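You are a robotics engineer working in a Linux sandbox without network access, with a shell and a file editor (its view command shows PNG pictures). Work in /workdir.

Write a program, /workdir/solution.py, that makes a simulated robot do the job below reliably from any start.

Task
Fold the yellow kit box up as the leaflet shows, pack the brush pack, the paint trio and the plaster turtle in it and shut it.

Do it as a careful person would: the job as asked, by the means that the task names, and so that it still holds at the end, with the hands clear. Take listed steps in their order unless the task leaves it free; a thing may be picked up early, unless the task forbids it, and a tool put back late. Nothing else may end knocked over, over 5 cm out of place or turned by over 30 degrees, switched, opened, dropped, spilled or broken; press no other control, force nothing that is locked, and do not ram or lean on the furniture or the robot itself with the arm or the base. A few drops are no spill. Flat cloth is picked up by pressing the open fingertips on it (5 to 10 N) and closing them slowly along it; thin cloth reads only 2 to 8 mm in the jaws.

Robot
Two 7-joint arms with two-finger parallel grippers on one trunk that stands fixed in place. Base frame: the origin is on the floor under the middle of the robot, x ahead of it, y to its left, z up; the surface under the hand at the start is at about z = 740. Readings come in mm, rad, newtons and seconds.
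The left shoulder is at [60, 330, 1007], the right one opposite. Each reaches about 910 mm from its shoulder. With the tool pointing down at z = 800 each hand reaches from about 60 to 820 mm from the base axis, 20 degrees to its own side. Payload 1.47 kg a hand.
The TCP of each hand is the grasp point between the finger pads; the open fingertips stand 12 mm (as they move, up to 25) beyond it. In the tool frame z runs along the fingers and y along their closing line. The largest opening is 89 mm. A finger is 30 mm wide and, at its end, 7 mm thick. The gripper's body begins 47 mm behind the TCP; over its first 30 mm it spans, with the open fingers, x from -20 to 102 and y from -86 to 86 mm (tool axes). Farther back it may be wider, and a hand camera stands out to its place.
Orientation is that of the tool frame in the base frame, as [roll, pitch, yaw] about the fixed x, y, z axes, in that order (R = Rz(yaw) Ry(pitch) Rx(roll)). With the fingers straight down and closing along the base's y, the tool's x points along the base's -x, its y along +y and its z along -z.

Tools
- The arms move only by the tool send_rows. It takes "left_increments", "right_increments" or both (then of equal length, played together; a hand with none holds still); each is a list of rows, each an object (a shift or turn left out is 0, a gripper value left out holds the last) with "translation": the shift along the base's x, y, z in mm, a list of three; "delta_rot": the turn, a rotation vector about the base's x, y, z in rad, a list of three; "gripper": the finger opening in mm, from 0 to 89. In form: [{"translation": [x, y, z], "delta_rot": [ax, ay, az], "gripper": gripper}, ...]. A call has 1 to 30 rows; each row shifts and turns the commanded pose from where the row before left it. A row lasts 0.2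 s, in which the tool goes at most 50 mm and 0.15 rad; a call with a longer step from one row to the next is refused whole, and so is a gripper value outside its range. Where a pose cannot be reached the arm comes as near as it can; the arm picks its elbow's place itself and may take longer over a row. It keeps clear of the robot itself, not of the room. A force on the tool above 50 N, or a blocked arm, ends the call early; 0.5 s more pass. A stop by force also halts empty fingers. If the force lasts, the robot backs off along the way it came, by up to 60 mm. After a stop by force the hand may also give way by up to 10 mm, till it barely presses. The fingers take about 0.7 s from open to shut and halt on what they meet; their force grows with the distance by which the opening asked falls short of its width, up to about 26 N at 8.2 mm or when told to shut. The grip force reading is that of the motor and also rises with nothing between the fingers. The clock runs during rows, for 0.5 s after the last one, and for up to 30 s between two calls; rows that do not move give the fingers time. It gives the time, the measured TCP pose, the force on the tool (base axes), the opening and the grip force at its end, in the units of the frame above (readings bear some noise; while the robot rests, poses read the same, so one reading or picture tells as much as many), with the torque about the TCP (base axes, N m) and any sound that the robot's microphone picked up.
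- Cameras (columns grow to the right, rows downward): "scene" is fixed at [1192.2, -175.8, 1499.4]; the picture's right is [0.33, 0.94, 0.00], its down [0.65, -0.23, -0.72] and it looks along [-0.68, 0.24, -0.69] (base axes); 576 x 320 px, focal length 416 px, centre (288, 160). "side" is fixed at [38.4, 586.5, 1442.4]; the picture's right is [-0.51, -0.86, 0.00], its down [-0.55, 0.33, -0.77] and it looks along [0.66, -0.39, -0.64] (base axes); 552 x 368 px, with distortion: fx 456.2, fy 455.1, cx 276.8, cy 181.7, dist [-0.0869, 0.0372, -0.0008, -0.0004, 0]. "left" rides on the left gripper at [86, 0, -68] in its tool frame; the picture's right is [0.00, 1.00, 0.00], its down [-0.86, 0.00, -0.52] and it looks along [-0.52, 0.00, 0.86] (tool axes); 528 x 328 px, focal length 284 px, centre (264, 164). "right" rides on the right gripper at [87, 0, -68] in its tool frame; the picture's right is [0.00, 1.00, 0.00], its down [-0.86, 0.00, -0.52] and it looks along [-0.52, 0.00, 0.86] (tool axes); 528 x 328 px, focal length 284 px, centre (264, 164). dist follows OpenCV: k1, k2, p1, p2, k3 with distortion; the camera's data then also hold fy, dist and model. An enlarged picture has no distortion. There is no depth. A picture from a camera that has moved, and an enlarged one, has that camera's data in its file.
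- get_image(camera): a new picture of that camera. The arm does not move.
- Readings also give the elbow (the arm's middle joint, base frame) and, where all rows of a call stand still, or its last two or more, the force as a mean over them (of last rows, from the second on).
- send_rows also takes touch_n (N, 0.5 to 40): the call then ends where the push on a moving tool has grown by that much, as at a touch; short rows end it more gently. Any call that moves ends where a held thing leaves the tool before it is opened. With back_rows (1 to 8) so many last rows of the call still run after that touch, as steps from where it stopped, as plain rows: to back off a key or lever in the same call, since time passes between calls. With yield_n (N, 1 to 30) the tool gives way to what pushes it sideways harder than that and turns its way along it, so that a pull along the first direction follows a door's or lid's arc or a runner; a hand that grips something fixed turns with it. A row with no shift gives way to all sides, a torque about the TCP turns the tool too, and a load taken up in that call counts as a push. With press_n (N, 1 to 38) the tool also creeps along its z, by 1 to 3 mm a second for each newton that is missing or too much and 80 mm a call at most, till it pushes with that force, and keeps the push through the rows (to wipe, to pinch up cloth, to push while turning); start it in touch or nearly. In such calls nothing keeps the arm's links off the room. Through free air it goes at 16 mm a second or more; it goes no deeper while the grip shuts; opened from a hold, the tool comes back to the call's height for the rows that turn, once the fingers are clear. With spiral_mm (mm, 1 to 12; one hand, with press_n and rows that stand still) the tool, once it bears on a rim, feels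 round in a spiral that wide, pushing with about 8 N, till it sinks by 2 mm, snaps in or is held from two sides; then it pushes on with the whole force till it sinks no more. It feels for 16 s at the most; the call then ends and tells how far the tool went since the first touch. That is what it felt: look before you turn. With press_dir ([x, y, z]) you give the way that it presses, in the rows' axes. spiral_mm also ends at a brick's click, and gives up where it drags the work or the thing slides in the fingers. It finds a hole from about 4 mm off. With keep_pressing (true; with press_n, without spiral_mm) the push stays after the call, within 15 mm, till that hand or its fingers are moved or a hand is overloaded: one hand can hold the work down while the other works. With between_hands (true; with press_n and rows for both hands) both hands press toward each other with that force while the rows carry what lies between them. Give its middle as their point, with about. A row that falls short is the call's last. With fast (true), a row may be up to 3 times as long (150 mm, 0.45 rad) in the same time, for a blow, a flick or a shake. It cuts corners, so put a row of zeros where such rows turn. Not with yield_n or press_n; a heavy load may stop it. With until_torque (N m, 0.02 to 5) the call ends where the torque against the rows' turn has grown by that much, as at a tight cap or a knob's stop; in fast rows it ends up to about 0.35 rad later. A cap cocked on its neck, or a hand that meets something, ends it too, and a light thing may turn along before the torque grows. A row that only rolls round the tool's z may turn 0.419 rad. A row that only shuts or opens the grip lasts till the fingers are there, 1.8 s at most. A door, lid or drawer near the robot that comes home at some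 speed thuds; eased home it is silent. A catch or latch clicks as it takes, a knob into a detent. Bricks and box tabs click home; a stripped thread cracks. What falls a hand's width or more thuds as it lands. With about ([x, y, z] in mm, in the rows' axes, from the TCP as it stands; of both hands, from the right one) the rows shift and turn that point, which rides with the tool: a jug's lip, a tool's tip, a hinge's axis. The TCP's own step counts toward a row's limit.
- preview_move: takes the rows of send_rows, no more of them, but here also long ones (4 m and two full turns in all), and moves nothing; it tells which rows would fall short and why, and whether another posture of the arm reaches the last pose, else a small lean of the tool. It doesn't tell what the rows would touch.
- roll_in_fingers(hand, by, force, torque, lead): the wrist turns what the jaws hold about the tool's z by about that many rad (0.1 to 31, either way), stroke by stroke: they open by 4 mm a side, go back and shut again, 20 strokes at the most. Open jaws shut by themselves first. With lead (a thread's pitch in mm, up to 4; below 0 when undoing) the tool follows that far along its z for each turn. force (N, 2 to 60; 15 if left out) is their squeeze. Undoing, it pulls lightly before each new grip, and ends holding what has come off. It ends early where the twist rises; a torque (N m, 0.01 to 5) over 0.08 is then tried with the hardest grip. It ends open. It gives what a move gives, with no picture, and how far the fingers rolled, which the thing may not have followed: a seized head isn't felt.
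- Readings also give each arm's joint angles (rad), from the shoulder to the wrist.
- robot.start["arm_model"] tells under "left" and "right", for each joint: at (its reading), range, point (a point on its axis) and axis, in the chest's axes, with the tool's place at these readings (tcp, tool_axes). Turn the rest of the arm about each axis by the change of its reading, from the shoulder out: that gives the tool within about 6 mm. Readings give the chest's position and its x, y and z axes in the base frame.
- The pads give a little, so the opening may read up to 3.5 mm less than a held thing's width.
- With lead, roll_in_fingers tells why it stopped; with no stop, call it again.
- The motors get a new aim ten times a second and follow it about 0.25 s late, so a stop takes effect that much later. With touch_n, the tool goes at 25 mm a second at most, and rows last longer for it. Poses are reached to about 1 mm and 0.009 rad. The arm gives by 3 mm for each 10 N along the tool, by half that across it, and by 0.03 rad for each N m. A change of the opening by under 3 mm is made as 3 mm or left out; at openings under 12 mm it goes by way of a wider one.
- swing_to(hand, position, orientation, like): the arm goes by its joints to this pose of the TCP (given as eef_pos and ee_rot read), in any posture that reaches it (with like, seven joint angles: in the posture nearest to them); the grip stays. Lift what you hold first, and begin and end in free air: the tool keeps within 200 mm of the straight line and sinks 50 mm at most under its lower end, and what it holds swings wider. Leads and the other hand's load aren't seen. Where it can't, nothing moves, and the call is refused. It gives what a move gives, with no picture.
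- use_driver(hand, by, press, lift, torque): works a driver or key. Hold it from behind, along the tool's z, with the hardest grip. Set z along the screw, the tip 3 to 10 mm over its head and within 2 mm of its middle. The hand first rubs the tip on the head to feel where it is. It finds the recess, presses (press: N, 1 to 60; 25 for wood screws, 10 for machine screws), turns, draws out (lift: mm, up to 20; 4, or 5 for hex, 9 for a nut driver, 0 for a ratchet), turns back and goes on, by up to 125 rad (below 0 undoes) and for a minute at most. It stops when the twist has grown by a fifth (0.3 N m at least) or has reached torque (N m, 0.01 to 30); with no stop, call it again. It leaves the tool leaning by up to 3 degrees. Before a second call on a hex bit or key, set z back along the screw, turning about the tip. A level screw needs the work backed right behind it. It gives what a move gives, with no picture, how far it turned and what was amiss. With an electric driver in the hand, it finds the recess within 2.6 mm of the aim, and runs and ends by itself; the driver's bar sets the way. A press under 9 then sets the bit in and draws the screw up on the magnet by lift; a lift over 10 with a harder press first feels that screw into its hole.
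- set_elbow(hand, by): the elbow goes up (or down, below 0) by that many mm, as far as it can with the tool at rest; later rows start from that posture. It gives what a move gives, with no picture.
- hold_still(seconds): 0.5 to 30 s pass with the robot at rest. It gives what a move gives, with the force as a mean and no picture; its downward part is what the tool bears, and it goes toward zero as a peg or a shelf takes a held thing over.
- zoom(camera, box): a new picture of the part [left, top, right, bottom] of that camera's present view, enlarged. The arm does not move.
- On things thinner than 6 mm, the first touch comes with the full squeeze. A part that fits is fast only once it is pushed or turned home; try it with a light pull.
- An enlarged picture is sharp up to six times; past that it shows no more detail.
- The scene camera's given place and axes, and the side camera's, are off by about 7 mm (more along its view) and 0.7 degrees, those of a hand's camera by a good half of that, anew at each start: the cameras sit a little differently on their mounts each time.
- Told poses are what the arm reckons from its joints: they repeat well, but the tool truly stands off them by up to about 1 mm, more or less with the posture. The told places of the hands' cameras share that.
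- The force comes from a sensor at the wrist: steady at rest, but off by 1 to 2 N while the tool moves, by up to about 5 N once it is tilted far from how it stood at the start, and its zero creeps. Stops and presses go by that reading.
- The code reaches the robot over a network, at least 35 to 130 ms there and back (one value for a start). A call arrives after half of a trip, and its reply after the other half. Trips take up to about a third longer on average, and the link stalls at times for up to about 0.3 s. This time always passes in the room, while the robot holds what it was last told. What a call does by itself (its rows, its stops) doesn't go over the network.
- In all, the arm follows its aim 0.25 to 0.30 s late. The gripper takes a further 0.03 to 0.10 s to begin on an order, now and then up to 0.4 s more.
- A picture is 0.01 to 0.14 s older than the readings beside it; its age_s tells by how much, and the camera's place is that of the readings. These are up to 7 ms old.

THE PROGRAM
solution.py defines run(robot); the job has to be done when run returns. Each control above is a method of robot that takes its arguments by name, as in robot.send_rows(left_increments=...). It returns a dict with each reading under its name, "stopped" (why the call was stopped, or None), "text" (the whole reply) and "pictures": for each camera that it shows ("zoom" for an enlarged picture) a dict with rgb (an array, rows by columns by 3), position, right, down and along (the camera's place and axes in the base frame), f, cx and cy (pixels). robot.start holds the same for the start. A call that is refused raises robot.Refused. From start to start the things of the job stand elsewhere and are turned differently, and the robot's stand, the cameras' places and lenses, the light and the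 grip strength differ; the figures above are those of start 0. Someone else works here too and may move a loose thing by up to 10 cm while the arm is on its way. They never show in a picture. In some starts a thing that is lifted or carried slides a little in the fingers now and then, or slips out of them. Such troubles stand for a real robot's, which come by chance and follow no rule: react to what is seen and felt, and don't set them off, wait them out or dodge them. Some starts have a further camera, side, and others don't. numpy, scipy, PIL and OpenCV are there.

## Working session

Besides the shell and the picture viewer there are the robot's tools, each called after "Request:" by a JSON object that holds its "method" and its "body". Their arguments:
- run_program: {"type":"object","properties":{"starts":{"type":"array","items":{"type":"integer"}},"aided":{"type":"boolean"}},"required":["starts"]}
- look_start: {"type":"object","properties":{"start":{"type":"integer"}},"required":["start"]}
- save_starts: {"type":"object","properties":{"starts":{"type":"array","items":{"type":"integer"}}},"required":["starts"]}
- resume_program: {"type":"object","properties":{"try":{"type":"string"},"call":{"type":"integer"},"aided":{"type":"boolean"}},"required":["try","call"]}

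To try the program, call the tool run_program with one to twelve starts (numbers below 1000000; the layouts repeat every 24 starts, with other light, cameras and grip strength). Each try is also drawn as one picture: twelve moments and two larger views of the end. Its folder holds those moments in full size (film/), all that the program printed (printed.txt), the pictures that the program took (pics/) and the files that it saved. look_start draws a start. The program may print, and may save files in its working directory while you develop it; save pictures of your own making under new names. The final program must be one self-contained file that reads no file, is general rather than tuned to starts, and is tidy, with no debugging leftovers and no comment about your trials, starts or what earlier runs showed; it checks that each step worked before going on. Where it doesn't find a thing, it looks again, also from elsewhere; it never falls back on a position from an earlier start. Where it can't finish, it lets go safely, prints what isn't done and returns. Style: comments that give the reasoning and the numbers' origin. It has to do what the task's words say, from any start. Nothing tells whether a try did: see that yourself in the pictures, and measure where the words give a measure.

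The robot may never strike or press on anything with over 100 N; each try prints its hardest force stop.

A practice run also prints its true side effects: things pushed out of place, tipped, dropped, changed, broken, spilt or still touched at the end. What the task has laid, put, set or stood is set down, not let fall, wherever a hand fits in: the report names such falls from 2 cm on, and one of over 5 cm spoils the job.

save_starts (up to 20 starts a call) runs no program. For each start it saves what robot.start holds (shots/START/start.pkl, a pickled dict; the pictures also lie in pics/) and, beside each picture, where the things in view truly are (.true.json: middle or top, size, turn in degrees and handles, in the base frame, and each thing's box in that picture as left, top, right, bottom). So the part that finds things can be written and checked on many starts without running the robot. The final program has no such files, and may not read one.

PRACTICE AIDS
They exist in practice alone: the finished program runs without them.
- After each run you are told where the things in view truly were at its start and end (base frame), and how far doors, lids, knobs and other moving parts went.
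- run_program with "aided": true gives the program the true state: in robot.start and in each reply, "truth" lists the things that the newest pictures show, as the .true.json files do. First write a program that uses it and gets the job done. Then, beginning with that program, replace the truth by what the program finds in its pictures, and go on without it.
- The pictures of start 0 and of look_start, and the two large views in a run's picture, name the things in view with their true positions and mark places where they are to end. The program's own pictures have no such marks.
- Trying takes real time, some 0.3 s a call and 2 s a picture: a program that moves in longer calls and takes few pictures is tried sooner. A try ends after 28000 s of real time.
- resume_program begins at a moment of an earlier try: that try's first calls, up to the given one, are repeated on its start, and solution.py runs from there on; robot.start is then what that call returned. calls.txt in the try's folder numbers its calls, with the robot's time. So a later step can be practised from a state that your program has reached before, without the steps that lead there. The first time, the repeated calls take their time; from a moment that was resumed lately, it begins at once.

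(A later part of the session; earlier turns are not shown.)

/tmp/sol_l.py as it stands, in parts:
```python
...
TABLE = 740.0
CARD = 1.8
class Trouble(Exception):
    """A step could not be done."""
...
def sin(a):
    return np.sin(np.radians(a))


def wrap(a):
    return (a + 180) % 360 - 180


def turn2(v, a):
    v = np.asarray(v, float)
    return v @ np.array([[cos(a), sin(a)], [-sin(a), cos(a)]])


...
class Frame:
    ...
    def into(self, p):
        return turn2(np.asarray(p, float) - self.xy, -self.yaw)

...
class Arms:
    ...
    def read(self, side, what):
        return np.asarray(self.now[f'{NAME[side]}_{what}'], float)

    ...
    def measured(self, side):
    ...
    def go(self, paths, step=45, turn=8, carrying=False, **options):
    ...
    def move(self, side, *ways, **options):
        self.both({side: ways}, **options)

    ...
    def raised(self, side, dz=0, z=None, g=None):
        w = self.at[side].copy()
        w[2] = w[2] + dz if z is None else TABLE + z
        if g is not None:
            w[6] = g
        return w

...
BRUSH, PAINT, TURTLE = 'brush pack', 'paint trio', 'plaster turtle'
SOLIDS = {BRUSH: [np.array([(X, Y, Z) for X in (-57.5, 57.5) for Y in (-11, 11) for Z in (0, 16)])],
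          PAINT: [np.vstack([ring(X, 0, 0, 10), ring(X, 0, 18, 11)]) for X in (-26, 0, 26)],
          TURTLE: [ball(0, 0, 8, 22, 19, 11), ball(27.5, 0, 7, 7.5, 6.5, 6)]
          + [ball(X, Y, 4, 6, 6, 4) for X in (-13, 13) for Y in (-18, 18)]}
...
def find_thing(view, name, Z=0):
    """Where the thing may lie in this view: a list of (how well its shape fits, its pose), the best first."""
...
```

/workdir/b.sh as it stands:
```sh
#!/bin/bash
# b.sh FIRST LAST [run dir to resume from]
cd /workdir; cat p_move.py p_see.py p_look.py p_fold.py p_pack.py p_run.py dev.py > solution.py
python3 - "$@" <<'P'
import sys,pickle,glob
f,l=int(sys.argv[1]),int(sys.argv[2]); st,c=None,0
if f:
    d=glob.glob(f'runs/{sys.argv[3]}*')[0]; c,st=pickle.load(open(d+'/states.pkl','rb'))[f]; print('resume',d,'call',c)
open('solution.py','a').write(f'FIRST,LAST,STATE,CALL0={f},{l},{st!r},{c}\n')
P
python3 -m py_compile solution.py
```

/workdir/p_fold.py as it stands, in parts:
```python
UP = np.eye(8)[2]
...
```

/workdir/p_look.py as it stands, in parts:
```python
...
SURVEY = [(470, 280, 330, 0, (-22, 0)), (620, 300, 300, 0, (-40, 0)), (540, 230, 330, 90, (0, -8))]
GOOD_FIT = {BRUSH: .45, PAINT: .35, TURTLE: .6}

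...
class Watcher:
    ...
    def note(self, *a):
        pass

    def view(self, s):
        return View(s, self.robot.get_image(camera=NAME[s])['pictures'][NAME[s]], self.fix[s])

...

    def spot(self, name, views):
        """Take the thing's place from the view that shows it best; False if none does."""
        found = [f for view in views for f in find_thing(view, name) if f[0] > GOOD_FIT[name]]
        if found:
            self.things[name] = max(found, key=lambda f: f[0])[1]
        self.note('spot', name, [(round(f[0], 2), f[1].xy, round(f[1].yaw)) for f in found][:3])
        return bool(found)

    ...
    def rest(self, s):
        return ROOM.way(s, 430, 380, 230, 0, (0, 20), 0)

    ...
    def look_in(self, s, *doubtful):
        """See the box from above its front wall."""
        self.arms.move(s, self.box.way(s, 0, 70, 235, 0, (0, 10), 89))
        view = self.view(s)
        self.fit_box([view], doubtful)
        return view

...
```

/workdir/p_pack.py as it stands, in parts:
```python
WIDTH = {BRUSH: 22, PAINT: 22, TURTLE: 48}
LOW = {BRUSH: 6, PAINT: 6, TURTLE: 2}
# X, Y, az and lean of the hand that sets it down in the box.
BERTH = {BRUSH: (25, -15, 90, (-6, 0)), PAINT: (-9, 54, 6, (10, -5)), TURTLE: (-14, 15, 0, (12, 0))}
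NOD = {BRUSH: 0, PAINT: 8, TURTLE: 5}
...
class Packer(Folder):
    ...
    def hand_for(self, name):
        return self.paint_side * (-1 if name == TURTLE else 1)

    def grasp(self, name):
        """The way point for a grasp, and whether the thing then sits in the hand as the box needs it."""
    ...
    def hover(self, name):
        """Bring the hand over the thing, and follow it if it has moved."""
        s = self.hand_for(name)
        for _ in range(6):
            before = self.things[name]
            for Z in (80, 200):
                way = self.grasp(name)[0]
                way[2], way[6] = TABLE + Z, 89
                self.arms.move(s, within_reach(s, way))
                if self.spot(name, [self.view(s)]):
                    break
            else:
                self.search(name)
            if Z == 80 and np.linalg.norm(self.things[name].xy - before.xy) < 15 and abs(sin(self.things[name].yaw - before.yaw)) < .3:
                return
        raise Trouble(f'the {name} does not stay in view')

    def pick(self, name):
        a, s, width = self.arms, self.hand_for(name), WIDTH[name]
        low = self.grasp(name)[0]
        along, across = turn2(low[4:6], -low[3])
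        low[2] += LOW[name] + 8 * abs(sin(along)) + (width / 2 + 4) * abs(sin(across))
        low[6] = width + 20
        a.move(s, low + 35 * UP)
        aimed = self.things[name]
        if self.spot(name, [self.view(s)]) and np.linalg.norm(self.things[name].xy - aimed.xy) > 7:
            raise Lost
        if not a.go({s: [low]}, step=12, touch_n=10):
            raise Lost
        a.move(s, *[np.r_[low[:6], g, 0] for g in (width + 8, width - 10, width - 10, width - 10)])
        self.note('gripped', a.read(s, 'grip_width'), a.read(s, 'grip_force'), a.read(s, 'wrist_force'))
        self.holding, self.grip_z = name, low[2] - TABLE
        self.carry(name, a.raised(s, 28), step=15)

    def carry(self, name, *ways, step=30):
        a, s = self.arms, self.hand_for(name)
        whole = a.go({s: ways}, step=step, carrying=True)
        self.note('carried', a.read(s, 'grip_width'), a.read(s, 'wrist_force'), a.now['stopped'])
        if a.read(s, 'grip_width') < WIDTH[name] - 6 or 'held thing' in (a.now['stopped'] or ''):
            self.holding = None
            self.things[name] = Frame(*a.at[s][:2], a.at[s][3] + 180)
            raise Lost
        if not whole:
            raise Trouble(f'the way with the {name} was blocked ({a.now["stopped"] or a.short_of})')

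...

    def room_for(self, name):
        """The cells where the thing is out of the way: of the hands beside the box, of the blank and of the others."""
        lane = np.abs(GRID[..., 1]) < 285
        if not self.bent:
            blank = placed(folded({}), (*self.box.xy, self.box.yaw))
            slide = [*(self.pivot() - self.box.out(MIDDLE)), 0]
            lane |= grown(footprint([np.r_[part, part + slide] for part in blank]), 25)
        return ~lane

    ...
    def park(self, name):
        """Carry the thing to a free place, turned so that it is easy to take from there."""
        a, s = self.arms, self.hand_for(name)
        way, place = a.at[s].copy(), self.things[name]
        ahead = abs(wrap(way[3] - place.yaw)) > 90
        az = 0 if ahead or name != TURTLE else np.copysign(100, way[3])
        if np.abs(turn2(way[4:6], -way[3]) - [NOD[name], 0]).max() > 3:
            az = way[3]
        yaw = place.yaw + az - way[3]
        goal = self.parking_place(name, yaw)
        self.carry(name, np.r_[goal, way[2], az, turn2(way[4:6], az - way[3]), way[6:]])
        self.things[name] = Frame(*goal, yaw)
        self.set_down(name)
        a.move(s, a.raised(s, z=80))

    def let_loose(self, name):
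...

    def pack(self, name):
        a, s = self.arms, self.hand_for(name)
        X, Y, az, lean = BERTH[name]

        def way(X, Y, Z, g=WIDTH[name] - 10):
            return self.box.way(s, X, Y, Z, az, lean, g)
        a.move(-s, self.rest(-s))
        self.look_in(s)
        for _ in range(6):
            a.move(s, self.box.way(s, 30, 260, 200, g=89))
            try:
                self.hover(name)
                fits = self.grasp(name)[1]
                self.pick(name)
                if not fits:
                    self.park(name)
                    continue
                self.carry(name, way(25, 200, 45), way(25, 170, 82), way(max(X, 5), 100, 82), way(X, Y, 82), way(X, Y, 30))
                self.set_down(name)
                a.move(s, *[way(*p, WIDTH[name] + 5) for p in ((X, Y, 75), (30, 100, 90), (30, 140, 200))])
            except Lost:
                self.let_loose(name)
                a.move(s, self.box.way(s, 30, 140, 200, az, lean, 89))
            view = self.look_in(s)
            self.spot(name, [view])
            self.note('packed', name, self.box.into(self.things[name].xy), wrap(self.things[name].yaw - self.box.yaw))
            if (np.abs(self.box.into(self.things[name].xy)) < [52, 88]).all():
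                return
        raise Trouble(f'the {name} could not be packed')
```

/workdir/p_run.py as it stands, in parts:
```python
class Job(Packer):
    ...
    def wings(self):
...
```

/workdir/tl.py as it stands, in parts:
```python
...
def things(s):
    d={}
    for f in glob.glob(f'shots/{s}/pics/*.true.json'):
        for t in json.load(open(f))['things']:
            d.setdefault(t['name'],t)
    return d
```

```bash
cd /workdir; python3 - <<'P'
s=open('p_look.py').read()
s=s.replace("GOOD_FIT = {BRUSH: .45, PAINT: .35, TURTLE: .6}","GOOD_FIT = {BRUSH: .5, PAINT: .3, TURTLE: .6}")
s=s.replace("""        found = [f for view in views for f in find_thing(view, name) if f[0] > GOOD_FIT[name]]
""","""        found = [(fit, place) for view in views for fit, place in find_thing(view, name)
                 if fit > GOOD_FIT[name] * (.4 if self.in_box(place) else 1)]
""")
s=s.replace("""    def spot(self, name, views):""","""    def in_box(self, place):
        return bool(self.locked) and (np.abs(self.box.into(place.xy)) < [52, 86]).all()

    def spot(self, name, views):""")
open('p_look.py','w').write(s)
s=open('p_pack.py').read()
s=s.replace("BERTH = {BRUSH: (25, -15, 90, (-6, 0)), PAINT: (-9, 54, 6, (10, -5))","BERTH = {BRUSH: (25, -17, 90, (-6, 0)), PAINT: (-9, 55, 6, (10, -5))")
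s=s.replace("""            before = self.things[name]
            for Z in (80, 200):""","""            before = self.things[name]
            if self.in_box(before):
                raise Lost
            for Z in (80, 200):""")
old=s[s.index("    def pick(self, name):"):s.index("    def carry(self")]
new='''    def pick(self, name):
        a, s, width = self.arms, self.hand_for(name), WIDTH[name]
        low = self.grasp(name)[0]
        along, across = turn2(low[4:6], -low[3])
        low[2] += LOW[name] + 8 * abs(sin(along)) + (width / 2 + 4) * abs(sin(across))
        low[6] = width + 20
        a.move(s, low + 35 * UP)
        aimed = self.things[name]
        if self.spot(name, [self.view(s)]) and np.linalg.norm(self.things[name].xy - aimed.xy) > 7:
            raise Lost
        self.lift(name, low)

    def lift(self, name, low):
        a, s, width = self.arms, self.hand_for(name), WIDTH[name]
        if not a.go({s: [low]}, step=12, touch_n=10) and a.measured(s)[2] > low[2] + 8:
            raise Lost
        a.move(s, *[a.raised(s, g=g) for g in (width + 8, width - 10, width - 10, width - 10)])
        self.note('gripped', a.read(s, 'grip_width'), a.read(s, 'grip_force'), a.read(s, 'wrist_force'))
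        self.holding, self.grip_z = name, a.at[s][2] - TABLE
        self.carry(name, a.raised(s, 28), step=15)

'''
s=s.replace(old,new)
old=s[s.index("    def carry(self"):s.index("    def room_for(self")]
new='''    def carry(self, name, *ways, step=30, **options):
        a, s = self.arms, self.hand_for(name)
        whole = a.go({s: ways}, step=step, carrying=True, **options)
        self.note('carried', a.read(s, 'grip_width'), a.read(s, 'wrist_force'), a.measured(s)[2] - TABLE)
        self.things[name] = Frame(*a.at[s][:2], a.at[s][3] + 180)
        if a.read(s, 'grip_width') < WIDTH[name] - 6 or 'held thing' in (a.now['stopped'] or ''):
            self.holding = None
            raise Lost
        if not whole and not options:
            raise Trouble(f'the way with the {name} was blocked ({a.now["stopped"] or a.short_of})')

    def set_down(self, name):
        """Lower the thing till it stands, and open the fingers only a little."""
        a, s = self.arms, self.hand_for(name)
        self.carry(name, a.raised(s, z=self.grip_z), step=5, touch_n=3)
        a.move(s, *[a.raised(s, g=WIDTH[name] + 5)] * 3, a.raised(s, 26, g=WIDTH[name] + 5), step=12)
        self.holding = None

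'''
s=s.replace(old,new)
s=s.replace("""        self.things[name] = Frame(*goal, yaw)
        self.set_down(name)
""","""        self.set_down(name)
        self.things[name] = Frame(*goal, yaw)
""")
old=s[s.index("    def pack(self"):]
new='''    def stowed(self, name):
        """Whether the thing lies near its berth, with a gap along the walls for the tuck and the wings."""
        place, (X, Y, *_) = self.things[name], BERTH[name]
        outline = np.abs(self.box.into(place.out(np.vstack(SOLIDS[name])[:, :2])) + [4, 0])
        return np.linalg.norm(self.box.into(place.xy) - [X, self.hand_for(name) * Y]) < 20 and (outline < [52, 81]).all()

    def pack(self, name):
        a, s = self.arms, self.hand_for(name)
        X, Y, az, lean = BERTH[name]
        loose, mended = WIDTH[name] + 5, 0

        def way(X, Y, Z, g=WIDTH[name] - 10, turn=0):
            return self.box.way(s, X, Y, Z, az + turn, lean, g)
        a.move(-s, self.rest(-s))
        self.look_in(s)
        for _ in range(8):
            try:
                if self.in_box(self.things[name]):
                    mended += 1
                    at = self.box.into(self.things[name].xy) * [1, s]
                    turn = np.clip(wrap(2 * (s * (self.things[name].yaw - self.box.yaw) - az)) / 2, -30, 30)
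                    a.move(s, way(30, 140, 200, loose), way(30, 100, 90, loose), way(*at, 70, loose + 6, turn))
                    self.lift(name, way(*at, LOW[name] + CARD + 2, loose + 6, turn))
                else:
                    a.move(s, self.box.way(s, 30, 260, 200, g=89))
                    self.hover(name)
                    fits = self.grasp(name)[1]
                    self.pick(name)
                    if not fits:
                        self.park(name)
                        continue
                    self.carry(name, way(25, 200, 45), way(25, 170, 82), way(max(X, 5), 100, 82), way(X, Y, 82), way(X, Y, 55))
                self.carry(name, way(X, Y, 30), step=15)
                self.set_down(name)
            except Lost:
                pass
            out = max(s * self.box.into(a.at[s][:2])[1], 100)
            g = max(a.at[s][6], loose)
            a.move(s, a.raised(s, g=g), a.raised(s, z=max(a.at[s][2] - TABLE, 75), g=g), way(30, out, 90, g), way(30, out + 40, 200, g))
            if not self.spot(name, [self.look_in(s)]) and self.in_box(self.things[name]):
                self.things[name] = Frame(*self.box.out([25, s * 200]), self.things[name].yaw)
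            self.note('packed', name, self.box.into(self.things[name].xy), wrap(self.things[name].yaw - self.box.yaw), self.stowed(name))
            if self.in_box(self.things[name]) and (self.stowed(name) or mended == 2):
                return
        raise Trouble(f'the {name} could not be packed')
'''
s=s.replace(old,new)
open('p_pack.py','w').write(s)
P
./b.sh 7 12 056_start58
```

```text
resume runs/056_start58 call 300
```

Request:
{"method": "resume_program", "body": {"try": "056_start58", "call": 300, "aided": true}}

```text
start 58: the program ran to its end; ended at 733 s after 125 calls; force stops 0; side effects: none; picture: runs/060_start58/film.png
truly, at the start (base frame, mm): yellow kit box middle [506.0, -190.0, 741.0], turned -74.0 degrees; brush pack middle [835.0, -331.0, 748.0], turned -36.0 degrees; yellow kit box inside top [510.0, -189.0, 742.0], turned -74.0 degrees; paint trio middle [675.0, -371.0, 749.0], turned 92.0 degrees; plaster turtle middle [628.0, 143.0, 749.0], turned 177.0 degrees; yellow kit box right front ear middle [461.0, -318.0, 741.0], turned to -0.0 degrees (shut 90.0, open 0.0); yellow kit box left inner wall middle [457.0, -18.0, 741.0], turned to 0.0 degrees (shut 90.0, open 0.0); yellow kit box left wall top middle [465.0, -46.0, 741.0], turned to 0.0 degrees (shut 90.0, open 0.0); yellow kit box front wall middle [429.0, -212.0, 741.0], turned to 0.0 degrees (shut 90.0, open 0.0); yellow kit box right outer wall middle [538.0, -304.0, 741.0], turned to -0.0 degrees (shut 90.0, open 0.0); yellow kit box right wall top middle [547.0, -333.0, 741.0], turned to 0.0 degrees (shut 90.0, open 0.0); yellow kit box right inner wall middle [555.0, -362.0, 741.0], turned to 0.0 degrees (shut 90.0, open 0.0); yellow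 kit box left outer wall middle [473.0, -75.0, 741.0], turned to -0.0 degrees (shut 90.0, open 0.0); yellow kit box left front ear middle [400.0, -104.0, 741.0], turned to -0.0 degrees (shut 90.0, open 0.0); yellow kit box left back ear middle [551.0, -62.0, 741.0], turned to 0.0 degrees (shut 90.0, open 0.0); yellow kit box right back ear middle [611.0, -275.0, 741.0], turned to 0.0 degrees (shut 90.0, open 0.0)
truly, at the end (base frame, mm): yellow kit box middle [485.0, 8.0, 741.0], turned 90.0 degrees; brush pack middle [509.0, 27.0, 750.0], turned -90.0 degrees; yellow kit box inside top [481.0, 8.0, 742.0], turned 90.0 degrees; paint trio middle [478.0, -47.0, 751.0], turned 174.0 degrees; plaster turtle middle [463.0, 24.0, 751.0], turned -179.0 degrees; yellow kit box right wall top middle [485.0, 96.0, 797.0], turned to 91.8 degrees (shut 90.0, open 0.0); yellow kit box left wall top middle [486.0, -81.0, 797.0], turned to 94.3 degrees (shut 90.0, open 0.0); yellow kit box right outer wall middle [485.0, 99.0, 769.0], turned to 89.6 degrees (shut 90.0, open 0.0); yellow kit box right back ear middle [456.0, 96.0, 767.0], turned to 89.5 degrees (shut 90.0, open 0.0); yellow kit box right lid wing middle [486.0, 90.0, 774.0], turned to 88.8 degrees (shut 90.0, open 0.0); yellow kit box right inner wall middle [485.0, 94.0, 769.0], turned to 88.3 degrees (shut 90.0, open 0.0); yellow kit box right front ear middle [515.0, 96.0, 768.0], turned to 89.5 degrees (shut 90.0, open 0.0); yellow kit box left back ear middle [457.0, -81.0, 767.0], turned to 89.5 degrees (shut 90.0, open 0.0); yellow kit box left outer wall middle [486.0, -83.0, 769.0], turned to 89.6 degrees (shut 90.0, open 0.0); yellow kit box left inner wall middle [486.0, -79.0, 769.0], turned to 85.4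 degrees (shut 90.0, open 0.0); yellow kit box left lid wing middle [487.0, -75.0, 774.0], turned to 90.5 degrees (shut 90.0, open 0.0)
truly, parts that move: yellow kit box right front ear turns from 90 (shut) to 0 (open) degrees: -0 at the start, -27.5 to 157.4 on the way, 89.5 at the end; yellow kit box left inner wall turns from 90 (shut) to 0 (open) degrees: 0 at the start, -0.1 to 103.1 on the way, 85.4 at the end; yellow kit box left wall top turns from 90 (shut) to 0 (open) degrees: 0 at the start, -4.4 to 101.6 on the way, 94.3 at the end; yellow kit box front wall turns from 90 (shut) to 0 (open) degrees: 0 at the start, 0 to 153.1 on the way, 89.1 at the end; yellow kit box right outer wall turns from 90 (shut) to 0 (open) degrees: -0 at the start, -0.8 to 90.5 on the way, 89.6 at the end; yellow kit box right wall top turns from 90 (shut) to 0 (open) degrees: 0 at the start, -4.6 to 99.5 on the way, 91.8 at the end; yellow kit box right inner wall turns from 90 (shut) to 0 (open) degrees: 0 at the start, 0 to 96.6 on the way, 88.3 at the end; yellow kit box left outer wall turns from 90 (shut) to 0 (open) degrees: -0 at the start, -0.1 to 90.5 on the way, 89.6 at the end
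DONE t 733.4
```

```bash
cd /workdir; cut -c1-210 runs/060_start58/notes.txt
```

```text
== 7 packing the brush pack (call 300)
303 t513 seen [496.1   6.4   1.3] ERR[0.1 1.4 0.3] moved[-3.8  2.4  0. ] front=89 back=89 tuck=3 lid=1 n=275 stray=0.000 | front=89 back=89 tuck=4 box=496,5,0,1,0
306 t517 spot brush pack 0.94[ 834.9 -329.8]-36 true [835.0, -331.0, 748.0] -36.0 0 | tuck=4 box=496,5,0,1,0
308 t519 spot brush pack 0.93[ 833.2 -328.4]144 true [835.0, -331.0, 748.0] -36.0 0 | tuck=4 box=496,5,0,1,0
310 t522 gripped 22.8 24.3 [ 0.6 -1.4 -0.2] | tuck=4 box=496,5,0,1,0
311 t524 carried 22.8 [ 0.6 -1.4 -0.5] 37.1 | tuck=4 box=496,5,0,1,0
312 t526 carried 22.8 [ 0.8 -1.3 -0.3] 38.2 | front=89 box=496,5,0,1,0
313 t528 carried 22.8 [ 0.7 -1.4 -0.3] 9.1 | front=89 box=496,5,0,1,0
318 t535 spot brush pack 0.94[ 630.9 -337.5]-37 true [631.0, -339.0, 748.0] -37.0 0 | front=89 box=496,5,0,1,0
320 t536 spot brush pack 0.91[ 630.6 -337.5]143 true [631.0, -339.0, 748.0] -37.0 0 | front=89 box=496,5,0,1,0
322 t541 gripped 21.6 22.1 [ 0.8 -1.2  0.8] | front=89 box=496,5,0,1,0
323 t542 carried 21.6 [ 0.8 -0.8 -0.5] 33.0 | front=89 box=496,5,0,1,0
324 t546 carried 21.6 [ 0.9 -1.2 -0.4] 54.7 | front=89 back=89 box=496,5,0,1,0
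325 t547 carried 21.6 [ 0.7 -1.  -0.6] 29.4 | front=89 back=89 box=496,5,0,1,0
326 t549 carried 21.6 [ 0.7 -1.1 -0.2] 8.4 | front=89 back=89 box=497,5,0,1,0
330 t557 seen [499.1   7.1   1.2] ERR[-0.9  1.1  0.2] moved[ 3.   0.7 -0.1] front=89 back=89 tuck=3 lid=1 n=259 stray=0.000 | front=89 back=89 tuck=4 box=500,6,0,1,0
330 t557 spot brush pack 0.77[521.4  27. ]91 true [523.0, 25.0, 750.0] -89.0 0 | front=89 back=89 tuck=4 box=500,6,0,1,0
330 t557 packed brush pack [22.8 19.5] 89.8 True true [523.0, 25.0, 750.0] -89.0 0 | front=89 back=89 tuck=4 box=500,6,0,1,0
== 8 packing the paint trio (call 330)
333 t559 seen [499.1   7.2   1.2] ERR[-0.9  1.2  0.2] moved[-0.   0.1  0. ] front=89 back=89 tuck=3 lid=1 n=273 stray=0.000 | front=89 back=89 tuck=4 box=500,6,0,1,0
336 t562 spot paint trio 0.64[ 594.2 -435.9]0 true [596.0, -437.0, 749.0] 180.0 0 |  box=500,6,0,1,0
338 t564 spot paint trio 0.65[ 594.4 -435.4]0 true [596.0, -437.0, 749.0] 180.0 0 |  box=500,6,0,1,0
340 t568 gripped 21.6 22.2 [ 0.5 -0.4 -0.3] |  box=500,6,0,1,0
341 t569 carried 21.6 [ 0.6 -0.5 -0.8] 35.9 |  box=500,6,0,1,0
342 t573 carried 21.6 [ 1.  -0.4 -0.5] 55.4 | front=89 back=89 tuck=4 box=500,6,0,1,0
343 t574 carried 21.6 [ 0.9 -0.1 -0.5] 30.8 | front=89 back=89 box=500,6,0,1,0
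344 t576 carried 21.6 [ 0.6 -0.4  0.1] 10.3 | front=89 back=89 box=500,6,0,1,0
348 t581 seen [499.5   7.4   1.3] ERR[-0.5  1.4  0.3] moved[0.4 0.2 0.1] front=89 back=89 tuck=2 lid=1 n=269 stray=0.001 | front=89 back=89 tuck=4 box=500,6,0,1,0
348 t581 spot paint trio 0.27[488.4 -44.3]2 true [493.0, -49.0, 751.0] 176.0 0 | front=89 back=89 tuck=4 box=500,6,0,1,0
348 t581 packed paint trio [-12.2 -51.4] 0.7 True true [493.0, -49.0, 751.0] 176.0 0 | front=89 back=89 tuck=4 box=500,6,0,1,0
== 9 packing the plaster turtle (call 348)
351 t586 seen [500.3   6.8   1.1] ERR[0.3 0.8 0.1] moved[ 0.8 -0.5 -0.2] front=89 back=90 tuck=3 lid=0 n=301 stray=0.002 | front=89 back=89 tuck=4 box=500,6,0,1,0
354 t591 spot plaster turtle 0.84[558.2 327.9]180 true [550.0, 327.0, 749.0] -180.0 0 | front=89 back=89 tuck=4 box=500,6,0,1,0
356 t592 spot plaster turtle 0.74[558.6 327.6]180 true [550.0, 327.0, 749.0] -180.0 0 | front=89 back=89 tuck=4 box=500,6,0,1,0
358 t596 gripped 47.6 21.8 [-0.6  0.2 -0.8] | front=89 back=89 box=500,6,0,1,0
359 t597 carried 47.6 [-0.4  0.  -0.7] 32.0 | front=89 back=89 tuck=4 box=500,6,0,1,0
360 t601 carried 47.6 [-0.6 -0.2 -0.5] 56.1 | front=89 back=89 tuck=4 box=500,6,0,1,0
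361 t602 carried 47.6 [-0.6 -0.2 -0.2] 31.3 | front=89 back=89 box=500,6,0,1,0
362 t604 carried 47.6 [-0.7  0.   0.1] 4.7 | front=89 back=89 box=500,6,0,1,0
366 t609 seen [500.2   7.    1. ] ERR[0.2 1.  0. ] moved[-0.   0.2 -0. ] front=89 back=90 tuck=3 lid=0 n=279 stray=0.003 | front=89 back=89 tuck=4 box=500,6,0,1,0
366 t609 spot plaster turtle 0.61[484.3  21.1]181 true [478.0, 21.0, 751.0] -178.0 0 | front=89 back=89 tuck=4 box=500,6,0,1,0
366 t609 packed plaster turtle [-15.7  14.4] 180.0 True true [478.0, 21.0, 751.0] -178.0 0 | front=89 back=89 tuck=4 box=500,6,0,1,0
== 10 bending the tuck (call 366)
369 t614 seen [499.8   7.3   0.9] ERR[-0.2  1.3 -0.1] moved[-0.5  0.3 -0.1] front=91 back=90 tuck=2 lid=-1 n=211 stray=0.001 | front=89 back=89 tuck=4 box=500,6,0,1,0
370 t618 wing held [-1.4  1.2 -0.4] 2.0 | front=89 back=89 tuck=4 box=500,6,0,1,0
372 t625 tuck bent [ 0.3 -1.2  2. ] | back=90 tuck=134 box=499,5,0,1,0
374 t631 tuck free [-0.1 -1.1 -0.4] | front=89 back=90 tuck=76 box=499,5,0,1,0
377 t636 seen [499.3   5.5   0.8] ERR[ 0.3  0.5 -0.2] moved[-0.5 -1.8 -0.2] tuck=74 front=91 back=90 lid=-0 n=217 stray=0.001 | tuck=76 box=499,5,0,1,0
== 11 bending the wings (call 377)
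380 t645 wall held [0.4 0.  6.5] 6.8 | front=89 back=90 tuck=76 box=485,6,0,0,0
382 t648 seen [485.1   6.5  -0.8] ERR[ 0.1  0.5 -0.8] moved[ 0.1  1.  -0.8] tuck=75 front=90 back=88 lid=2 n=196 stray=0.000 | front=89 back=90 tuck=76 box=485,6,0,0,0
384 t656 wing [-0.5  1.7 -0.3] | lid=-3 Lw=158 box=485,6,1,0,1
386 t661    let go | front=90 back=89 Lw=89 box=485,6,0,0,0
388 t665 seen [483.8   7.2  -0.1] ERR[-1.2  1.2 -0.1] moved[-1.3  0.7  0.7] Lw=90 tuck=74 front=90 back=89 lid=-1 n=219 stray=0.000 | front=90 back=89 tuck=76 Lw=89 box=485,6,0,0,0
392 t676 wall held [-5.3  0.2 10.3] 6.8 | front=90 back=89 Lw=89 box=485,7,0,0,0
394 t679 seen [486.3   7.4  -0.1] ERR[ 1.3  0.4 -0.1] moved[ 1.3  0.3 -0.1] Lw=91 tuck=75 front=91 back=90 lid=-2 n=174 stray=0.001 | front=90 back=89 tuck=76 Lw=89 box=485,7,0,0,0
396 t687 wing [-1.3 -2.8  0.5] | lid=-2 Lw=89 Rw=159 box=486,7,2,0,1
398 t692    let go | front=90 back=90 Lw=89 Rw=91 box=486,7,0,0,0
400 t696 seen [485.2   7.7  -0.5] ERR[-0.8  0.7 -0.5] moved[-1.2  0.3 -0.5] Rw=89 Lw=92 tuck=75 front=89 back=90 lid=-1 n=208 stray=0.001 | front=90 back=90 tuck=76 Lw=89 Rw=91 box=486,7,0,0,0
== 12 shutting the lid (call 400)
402 t701 tuck bent [ 0.3 -1.5  1.1] | front=90 back=90 tuck=107 Lw=89 Rw=91 box=486,7,0,0,0
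403 t702 vee 0 [ 0.4 -1.7  2. ] | front=90 back=90 tuck=121 Lw=89 Rw=91 box=486,7,0,0,0
404 t704 vee 11 [-0.6 -1.3  0.8] | front=90 back=91 lid=8 tuck=121 Lw=89 Rw=91 box=486,7,0,0,0
405 t705 vee 22 [-0.8 -0.9  0.9] | front=90 lid=18 tuck=123 Lw=89 Rw=91 box=486,7,0,0,0
406 t706 vee 33 [-0.8 -0.2  0.9] | front=90 lid=29 tuck=124 Lw=89 Rw=91 box=486,7,0,0,0
408 t710 vee 40 [ 0.6 -0.3  2.1] | front=90 back=91 lid=36 tuck=123 Lw=89 Rw=91 box=486,7,0,0,0
409 t711 vee 46 [ 0.3 -0.4  2. ] | front=90 back=91 lid=42 tuck=124 Lw=89 Rw=91 box=486,7,0,0,0
410 t712 vee 52 [-0.6  0.5  0.9] | front=90 back=91 lid=49 tuck=124 Lw=89 Rw=91 box=486,7,0,0,0
411 t713 vee 59 [-0.4  0.2  0.8] | front=90 back=91 lid=56 tuck=123 Lw=89 Rw=91 box=485,7,0,0,0
412 t714 vee 65 [-0.2  1.3  0.9] | front=90 back=91 lid=62 tuck=122 Lw=89 Rw=91 box=485,7,0,0,0
413 t715 vee 71 [0.2 1.1 0.6] | front=90 back=91 lid=68 tuck=121 Lw=89 Rw=90 box=484,7,0,0,0
414 t717 opened [ 0.  -0.8  0.1] | front=90 back=91 lid=72 tuck=102 Lw=89 Rw=90 box=484,8,0,0,0
415 t718 top 80 [ 0.  -0.6  0.6] | front=90 back=91 lid=78 tuck=100 Lw=89 Rw=90 box=485,8,0,0,0
416 t719 top 85 [-0.4 -0.5  0.8] | front=90 back=91 lid=84 tuck=96 Lw=89 Rw=90 box=485,8,0,0,0
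417 t720 top 89 [ 0.3 -0.7  1.1] | front=89 back=91 lid=88 tuck=92 Rw=90 box=485,8,0,0,0
418 t721 top 92 [-0.1 -0.6  1.1] | front=89 back=91 lid=91 tuck=88 Rw=90 box=485,8,0,0,0
419 t722 top 95 [-1.3 -1.2  5.4] | front=89 back=91 lid=91 tuck=88 Rw=90 box=485,8,0,0,0
420 t723 top 98 [-4.1 -1.7 10.8] | front=89 back=91 lid=91 tuck=89 Rw=90 box=485,8,0,0,0
422 t729 shut  | front=89 lid=91 tuck=89 Lw=89 Rw=90 box=485,8,0,0,0
424 t730 seen [484.6   7.7   0.4] ERR[-0.4 -0.3  0.4] moved[-0.6 -0.   0.9] lid=87 Rw=89 Lw=92 tuck=78 front=90 back=92 n=330 stray=0.000 | front=89 lid=91 tuck=89 Lw=89 Rw=90 box=485,8,0,0,0
```

View /workdir/runs/060_start58/film.png

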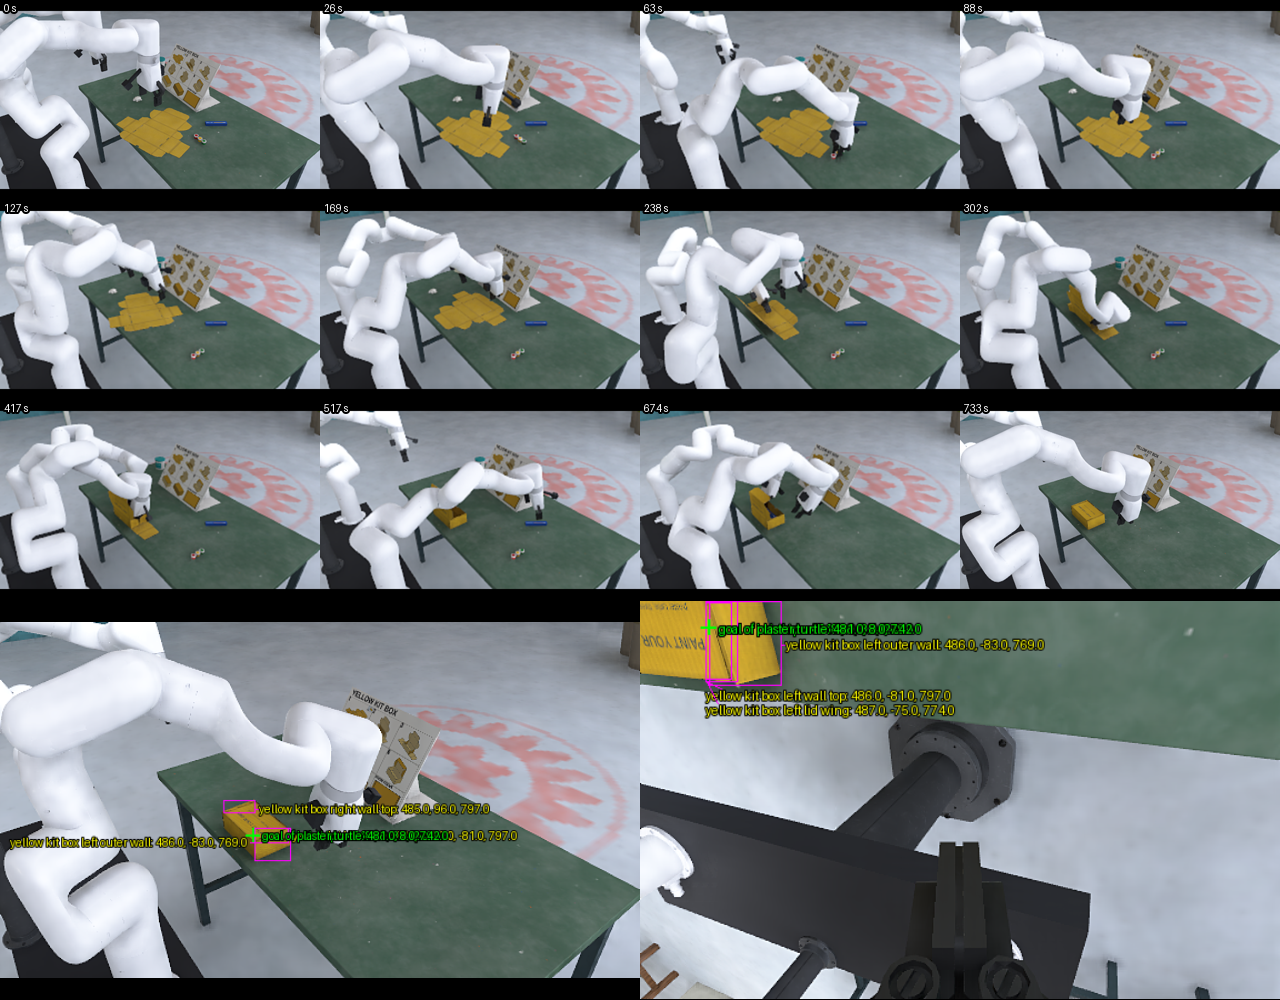

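```bash
cd /workdir
./b.sh 0 12
```

```text
(no output)
```

Request:
{"method": "run_program", "body": {"starts": [72,73,74,75,77,81,84,88,92,95], "aided": true}}

```text
start 72: the program ran to its end; ended at 764 s after 432 calls; force stops 0; side effects: none; picture: runs/061_start72/film.png
truly, at the start (base frame, mm): yellow kit box middle [539.0, 91.0, 741.0], turned -95.0 degrees; brush pack middle [620.0, -279.0, 748.0], turned 111.0 degrees; yellow kit box inside top [543.0, 91.0, 742.0], turned -95.0 degrees; paint trio middle [637.0, -112.0, 749.0], turned 174.0 degrees; plaster turtle middle [620.0, 464.0, 749.0], turned 172.0 degrees; yellow kit box right inner wall middle [523.0, -87.0, 741.0], turned to -0.0 degrees (shut 90.0, open 0.0); yellow kit box right wall top middle [526.0, -58.0, 741.0], turned to -0.0 degrees (shut 90.0, open 0.0); yellow kit box right front ear middle [451.0, -12.0, 741.0], turned to -0.0 degrees (shut 90.0, open 0.0); yellow kit box right outer wall middle [528.0, -27.0, 741.0], turned to 0.0 degrees (shut 90.0, open 0.0); yellow kit box right back ear middle [607.0, -27.0, 741.0], turned to 0.0 degrees (shut 90.0, open 0.0); yellow kit box left front ear middle [472.0, 209.0, 741.0], turned to -0.0 degrees (shut 90.0, open 0.0); yellow kit box front wall middle [460.0, 98.0, 741.0], turned to 0.0 degrees (shut 90.0, open 0.0); yellow kit box left inner wall middle [556.0, 269.0, 741.0], turned to -0.0 degrees (shut 90.0, open 0.0); yellow kit box left wall top middle [553.0, 240.0, 741.0], turned to -0.0 degrees (shut 90.0, open 0.0); yellow kit box left outer wall middle [550.0, 210.0, 741.0], turned to 0.0 degrees (shut 90.0, open 0.0); yellow kit box right lid wing middle [689.0, -26.0, 741.0], turned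 to 0.0 degrees (shut 90.0, open 0.0)
truly, at the end (base frame, mm): yellow kit box middle [486.0, 1.0, 741.0], turned 90.0 degrees; brush pack middle [510.0, 17.0, 750.0], turned 89.0 degrees; yellow kit box inside top [482.0, 1.0, 742.0], turned 90.0 degrees; paint trio middle [477.0, -57.0, 751.0], turned 173.0 degrees; plaster turtle middle [464.0, 17.0, 751.0], turned 180.0 degrees; yellow kit box right wall top middle [487.0, 90.0, 797.0], turned to 94.8 degrees (shut 90.0, open 0.0); yellow kit box left wall top middle [486.0, -88.0, 797.0], turned to 95.3 degrees (shut 90.0, open 0.0); yellow kit box right back ear middle [458.0, 90.0, 767.0], turned to 89.5 degrees (shut 90.0, open 0.0); yellow kit box right outer wall middle [487.0, 92.0, 769.0], turned to 89.6 degrees (shut 90.0, open 0.0); yellow kit box left outer wall middle [486.0, -90.0, 769.0], turned to 89.6 degrees (shut 90.0, open 0.0); yellow kit box left back ear middle [457.0, -87.0, 767.0], turned to 89.5 degrees (shut 90.0, open 0.0); yellow kit box right inner wall middle [487.0, 87.0, 769.0], turned to 85.3 degrees (shut 90.0, open 0.0); yellow kit box right lid wing middle [488.0, 84.0, 774.0], turned to 90.2 degrees (shut 90.0, open 0.0); yellow kit box left inner wall middle [486.0, -85.0, 769.0], turned to 84.5 degrees (shut 90.0, open 0.0); yellow kit box left lid wing middle [486.0, -81.0, 774.0], turned to 90.7 degrees (shut 90.0, open 0.0); yellow kit box right front ear middle [517.0, 90.0, 768.0], turned to 89.5 degrees (shut 90.0, open 0.0)
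truly, parts that move: yellow kit box right inner wall turns from 90 (shut) to 0 (open) degrees: -0 at the start, -0 to 105 on the way, 85.3 at the end; yellow kit box right wall top turns from 90 (shut) to 0 (open) degrees: -0 at the start, -2.6 to 100.3 on the way, 94.8 at the end; yellow kit box right front ear turns from 90 (shut) to 0 (open) degrees: -0 at the start, -30.4 to 156.6 on the way, 89.5 at the end; yellow kit box right outer wall turns from 90 (shut) to 0 (open) degrees: 0 at the start, -0.7 to 90.6 on the way, 89.6 at the end; yellow kit box right back ear turns from 90 (shut) to 0 (open) degrees: 0 at the start, -33.4 to 160.8 on the way, 89.5 at the end; yellow kit box left front ear turns from 90 (shut) to 0 (open) degrees: -0 at the start, -30.5 to 156.4 on the way, 89.5 at the end; yellow kit box front wall turns from 90 (shut) to 0 (open) degrees: 0 at the start, 0 to 154 on the way, 89.1 at the end; yellow kit box left inner wall turns from 90 (shut) to 0 (open) degrees: -0 at the start, -0 to 104.5 on the way, 84.5 at the end
DONE t 763.5

start 73: the program ran to its end; ended at 730 s after 399 calls; force stops 0; side effects: none; picture: runs/061_start73/film.png
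truly, at the start (base frame, mm): yellow kit box middle [593.0, 106.0, 741.0], turned 157.0 degrees; brush pack middle [586.0, -363.0, 748.0], turned -113.0 degrees; yellow kit box inside top [591.0, 102.0, 742.0], turned 157.0 degrees; paint trio middle [623.0, -197.0, 749.0], turned 176.0 degrees; plaster turtle middle [536.0, 336.0, 749.0], turned -46.0 degrees; yellow kit box right inner wall middle [428.0, 176.0, 741.0], turned to -0.0 degrees (shut 90.0, open 0.0); yellow kit box right wall top middle [455.0, 164.0, 741.0], turned to -0.0 degrees (shut 90.0, open 0.0); yellow kit box right outer wall middle [483.0, 152.0, 741.0], turned to -0.0 degrees (shut 90.0, open 0.0); yellow kit box right front ear middle [521.0, 221.0, 741.0], turned to -0.0 degrees (shut 90.0, open 0.0); yellow kit box right back ear middle [460.0, 77.0, 741.0], turned to 0.0 degrees (shut 90.0, open 0.0); yellow kit box tuck flap middle [501.0, -110.0, 741.0], turned to -0.0 degrees (shut 90.0, open 0.0); yellow kit box right lid wing middle [435.0, -2.0, 741.0], turned to 0.0 degrees (shut 90.0, open 0.0); yellow kit box front wall middle [624.0, 179.0, 741.0], turned to 0.0 degrees (shut 90.0, open 0.0); yellow kit box lid middle [531.0, -41.0, 741.0], turned to -0.0 degrees (shut 90.0, open 0.0); yellow kit box back wall middle [561.0, 32.0, 741.0], turned to -0.0 degrees (shut 90.0, open 0.0); yellow kit box left lid wing middle [625.0, -82.0, 741.0], turned to 0.0 degrees (shut 90.0, open 0.0)
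truly, at the end (base frame, mm): yellow kit box middle [498.0, 10.0, 741.0], turned 90.0 degrees; brush pack middle [521.0, 26.0, 750.0], turned -89.0 degrees; yellow kit box inside top [494.0, 10.0, 742.0], turned 90.0 degrees; paint trio middle [489.0, -45.0, 751.0], turned 175.0 degrees; plaster turtle middle [476.0, 22.0, 751.0], turned -180.0 degrees; yellow kit box right wall top middle [497.0, 99.0, 797.0], turned to 91.3 degrees (shut 90.0, open 0.0); yellow kit box right outer wall middle [497.0, 101.0, 769.0], turned to 89.6 degrees (shut 90.0, open 0.0); yellow kit box left wall top middle [498.0, -79.0, 797.0], turned to 92.2 degrees (shut 90.0, open 0.0); yellow kit box right inner wall middle [497.0, 96.0, 769.0], turned to 88.9 degrees (shut 90.0, open 0.0); yellow kit box right lid wing middle [498.0, 92.0, 774.0], turned to 90.7 degrees (shut 90.0, open 0.0); yellow kit box left back ear middle [470.0, -79.0, 767.0], turned to 89.5 degrees (shut 90.0, open 0.0); yellow kit box left outer wall middle [498.0, -81.0, 769.0], turned to 89.5 degrees (shut 90.0, open 0.0); yellow kit box left inner wall middle [498.0, -76.0, 769.0], turned to 87.5 degrees (shut 90.0, open 0.0); yellow kit box left lid wing middle [499.0, -72.0, 774.0], turned to 91.3 degrees (shut 90.0, open 0.0); yellow kit box left front ear middle [528.0, -79.0, 768.0], turned to 89.5 degrees (shut 90.0, open 0.0); yellow kit box lid middle [498.0, 10.0, 795.0], turned to 91.0 degrees (shut 90.0, open 0.0)
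truly, parts that move: yellow kit box right inner wall turns from 90 (shut) to 0 (open) degrees: -0 at the start, -0 to 106.7 on the way, 88.9 at the end; yellow kit box right wall top turns from 90 (shut) to 0 (open) degrees: -0 at the start, -2.2 to 102.2 on the way, 91.3 at the end; yellow kit box right outer wall turns from 90 (shut) to 0 (open) degrees: -0 at the start, -0.4 to 90.5 on the way, 89.6 at the end; yellow kit box right front ear turns from 90 (shut) to 0 (open) degrees: -0 at the start, -27.5 to 159.5 on the way, 89.5 at the end; yellow kit box right back ear turns from 90 (shut) to 0 (open) degrees: 0 at the start, -39.8 to 159.9 on the way, 89.5 at the end; yellow kit box tuck flap turns from 90 (shut) to 0 (open) degrees: -0 at the start, -26.8 to 134.2 on the way, 88.6 at the end; yellow kit box right lid wing turns from 90 (shut) to 0 (open) degrees: 0 at the start, -0.3 to 159.4 on the way, 90.7 at the end; yellow kit box front wall turns from 90 (shut) to 0 (open) degrees: 0 at the start, 0 to 153 on the way, 89.1 at the end
DONE t 730.1

start 74: the program ran to its end; ended at 492 s after 278 calls; force stops 1, the hardest at 50 N; side effects: kit box is still touched; kit box left side is still touched; kit box left inner is still touched; picture: runs/061_start74/film.png
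truly, at the start (base frame, mm): yellow kit box middle [538.0, -58.0, 741.0], turned 15.0 degrees; brush pack middle [594.0, -276.0, 748.0], turned 134.0 degrees; yellow kit box inside top [537.0, -54.0, 742.0], turned 15.0 degrees; paint trio middle [425.0, -288.0, 749.0], turned -95.0 degrees; plaster turtle middle [590.0, 325.0, 749.0], turned 37.0 degrees; yellow kit box left front ear middle [451.0, -162.0, 741.0], turned to -0.0 degrees (shut 90.0, open 0.0); yellow kit box lid middle [496.0, 96.0, 741.0], turned to -0.0 degrees (shut 90.0, open 0.0); yellow kit box tuck flap middle [477.0, 169.0, 741.0], turned to -0.0 degrees (shut 90.0, open 0.0); yellow kit box left wall top middle [394.0, -97.0, 741.0], turned to -0.0 degrees (shut 90.0, open 0.0); yellow kit box left inner wall middle [365.0, -104.0, 741.0], turned to -0.0 degrees (shut 90.0, open 0.0); yellow kit box left outer wall middle [423.0, -89.0, 741.0], turned to -0.0 degrees (shut 90.0, open 0.0); yellow kit box back wall middle [517.0, 20.0, 741.0], turned to -0.0 degrees (shut 90.0, open 0.0); yellow kit box left lid wing middle [396.0, 70.0, 741.0], turned to 0.0 degrees (shut 90.0, open 0.0); yellow kit box right lid wing middle [596.0, 124.0, 741.0], turned to 0.0 degrees (shut 90.0, open 0.0); yellow kit box front wall middle [559.0, -135.0, 741.0], turned to 0.0 degrees (shut 90.0, open 0.0); yellow kit box left back ear middle [410.0, -11.0, 741.0], turned to 0.0 degrees (shut 90.0, open 0.0)
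truly, at the end (base frame, mm): yellow kit box middle [502.0, 6.0, 741.0], turned 90.0 degrees; brush pack middle [559.0, -436.0, 748.0], turned -180.0 degrees; yellow kit box inside top [498.0, 6.0, 742.0], turned 90.0 degrees; paint trio middle [535.0, -356.0, 749.0], turned 0.0 degrees; plaster turtle middle [590.0, 325.0, 749.0], turned 37.0 degrees; yellow kit box left wall top middle [502.0, -83.0, 797.0], turned to 90.6 degrees (shut 90.0, open 0.0); yellow kit box left inner wall middle [502.0, -74.0, 770.0], turned to 76.1 degrees (shut 90.0, open 0.0); yellow kit box left outer wall middle [502.0, -85.0, 769.0], turned to 89.2 degrees (shut 90.0, open 0.0); yellow kit box left back ear middle [473.0, -83.0, 767.0], turned to 89.5 degrees (shut 90.0, open 0.0); yellow kit box right inner wall middle [502.0, 92.0, 769.0], turned to 85.0 degrees (shut 90.0, open 0.0); yellow kit box right front ear middle [531.0, 95.0, 767.0], turned to 89.5 degrees (shut 90.0, open 0.0); yellow kit box right outer wall middle [502.0, 97.0, 769.0], turned to 89.6 degrees (shut 90.0, open 0.0); yellow kit box left front ear middle [532.0, -83.0, 767.0], turned to 89.6 degrees (shut 90.0, open 0.0); yellow kit box right wall top middle [502.0, 95.0, 797.0], turned to 94.6 degrees (shut 90.0, open 0.0); yellow kit box right back ear middle [473.0, 94.0, 767.0], turned to 89.5 degrees (shut 90.0, open 0.0); yellow kit box front wall middle [554.0, 6.0, 769.0], turned to 90.4 degrees (shut 90.0, open 0.0)
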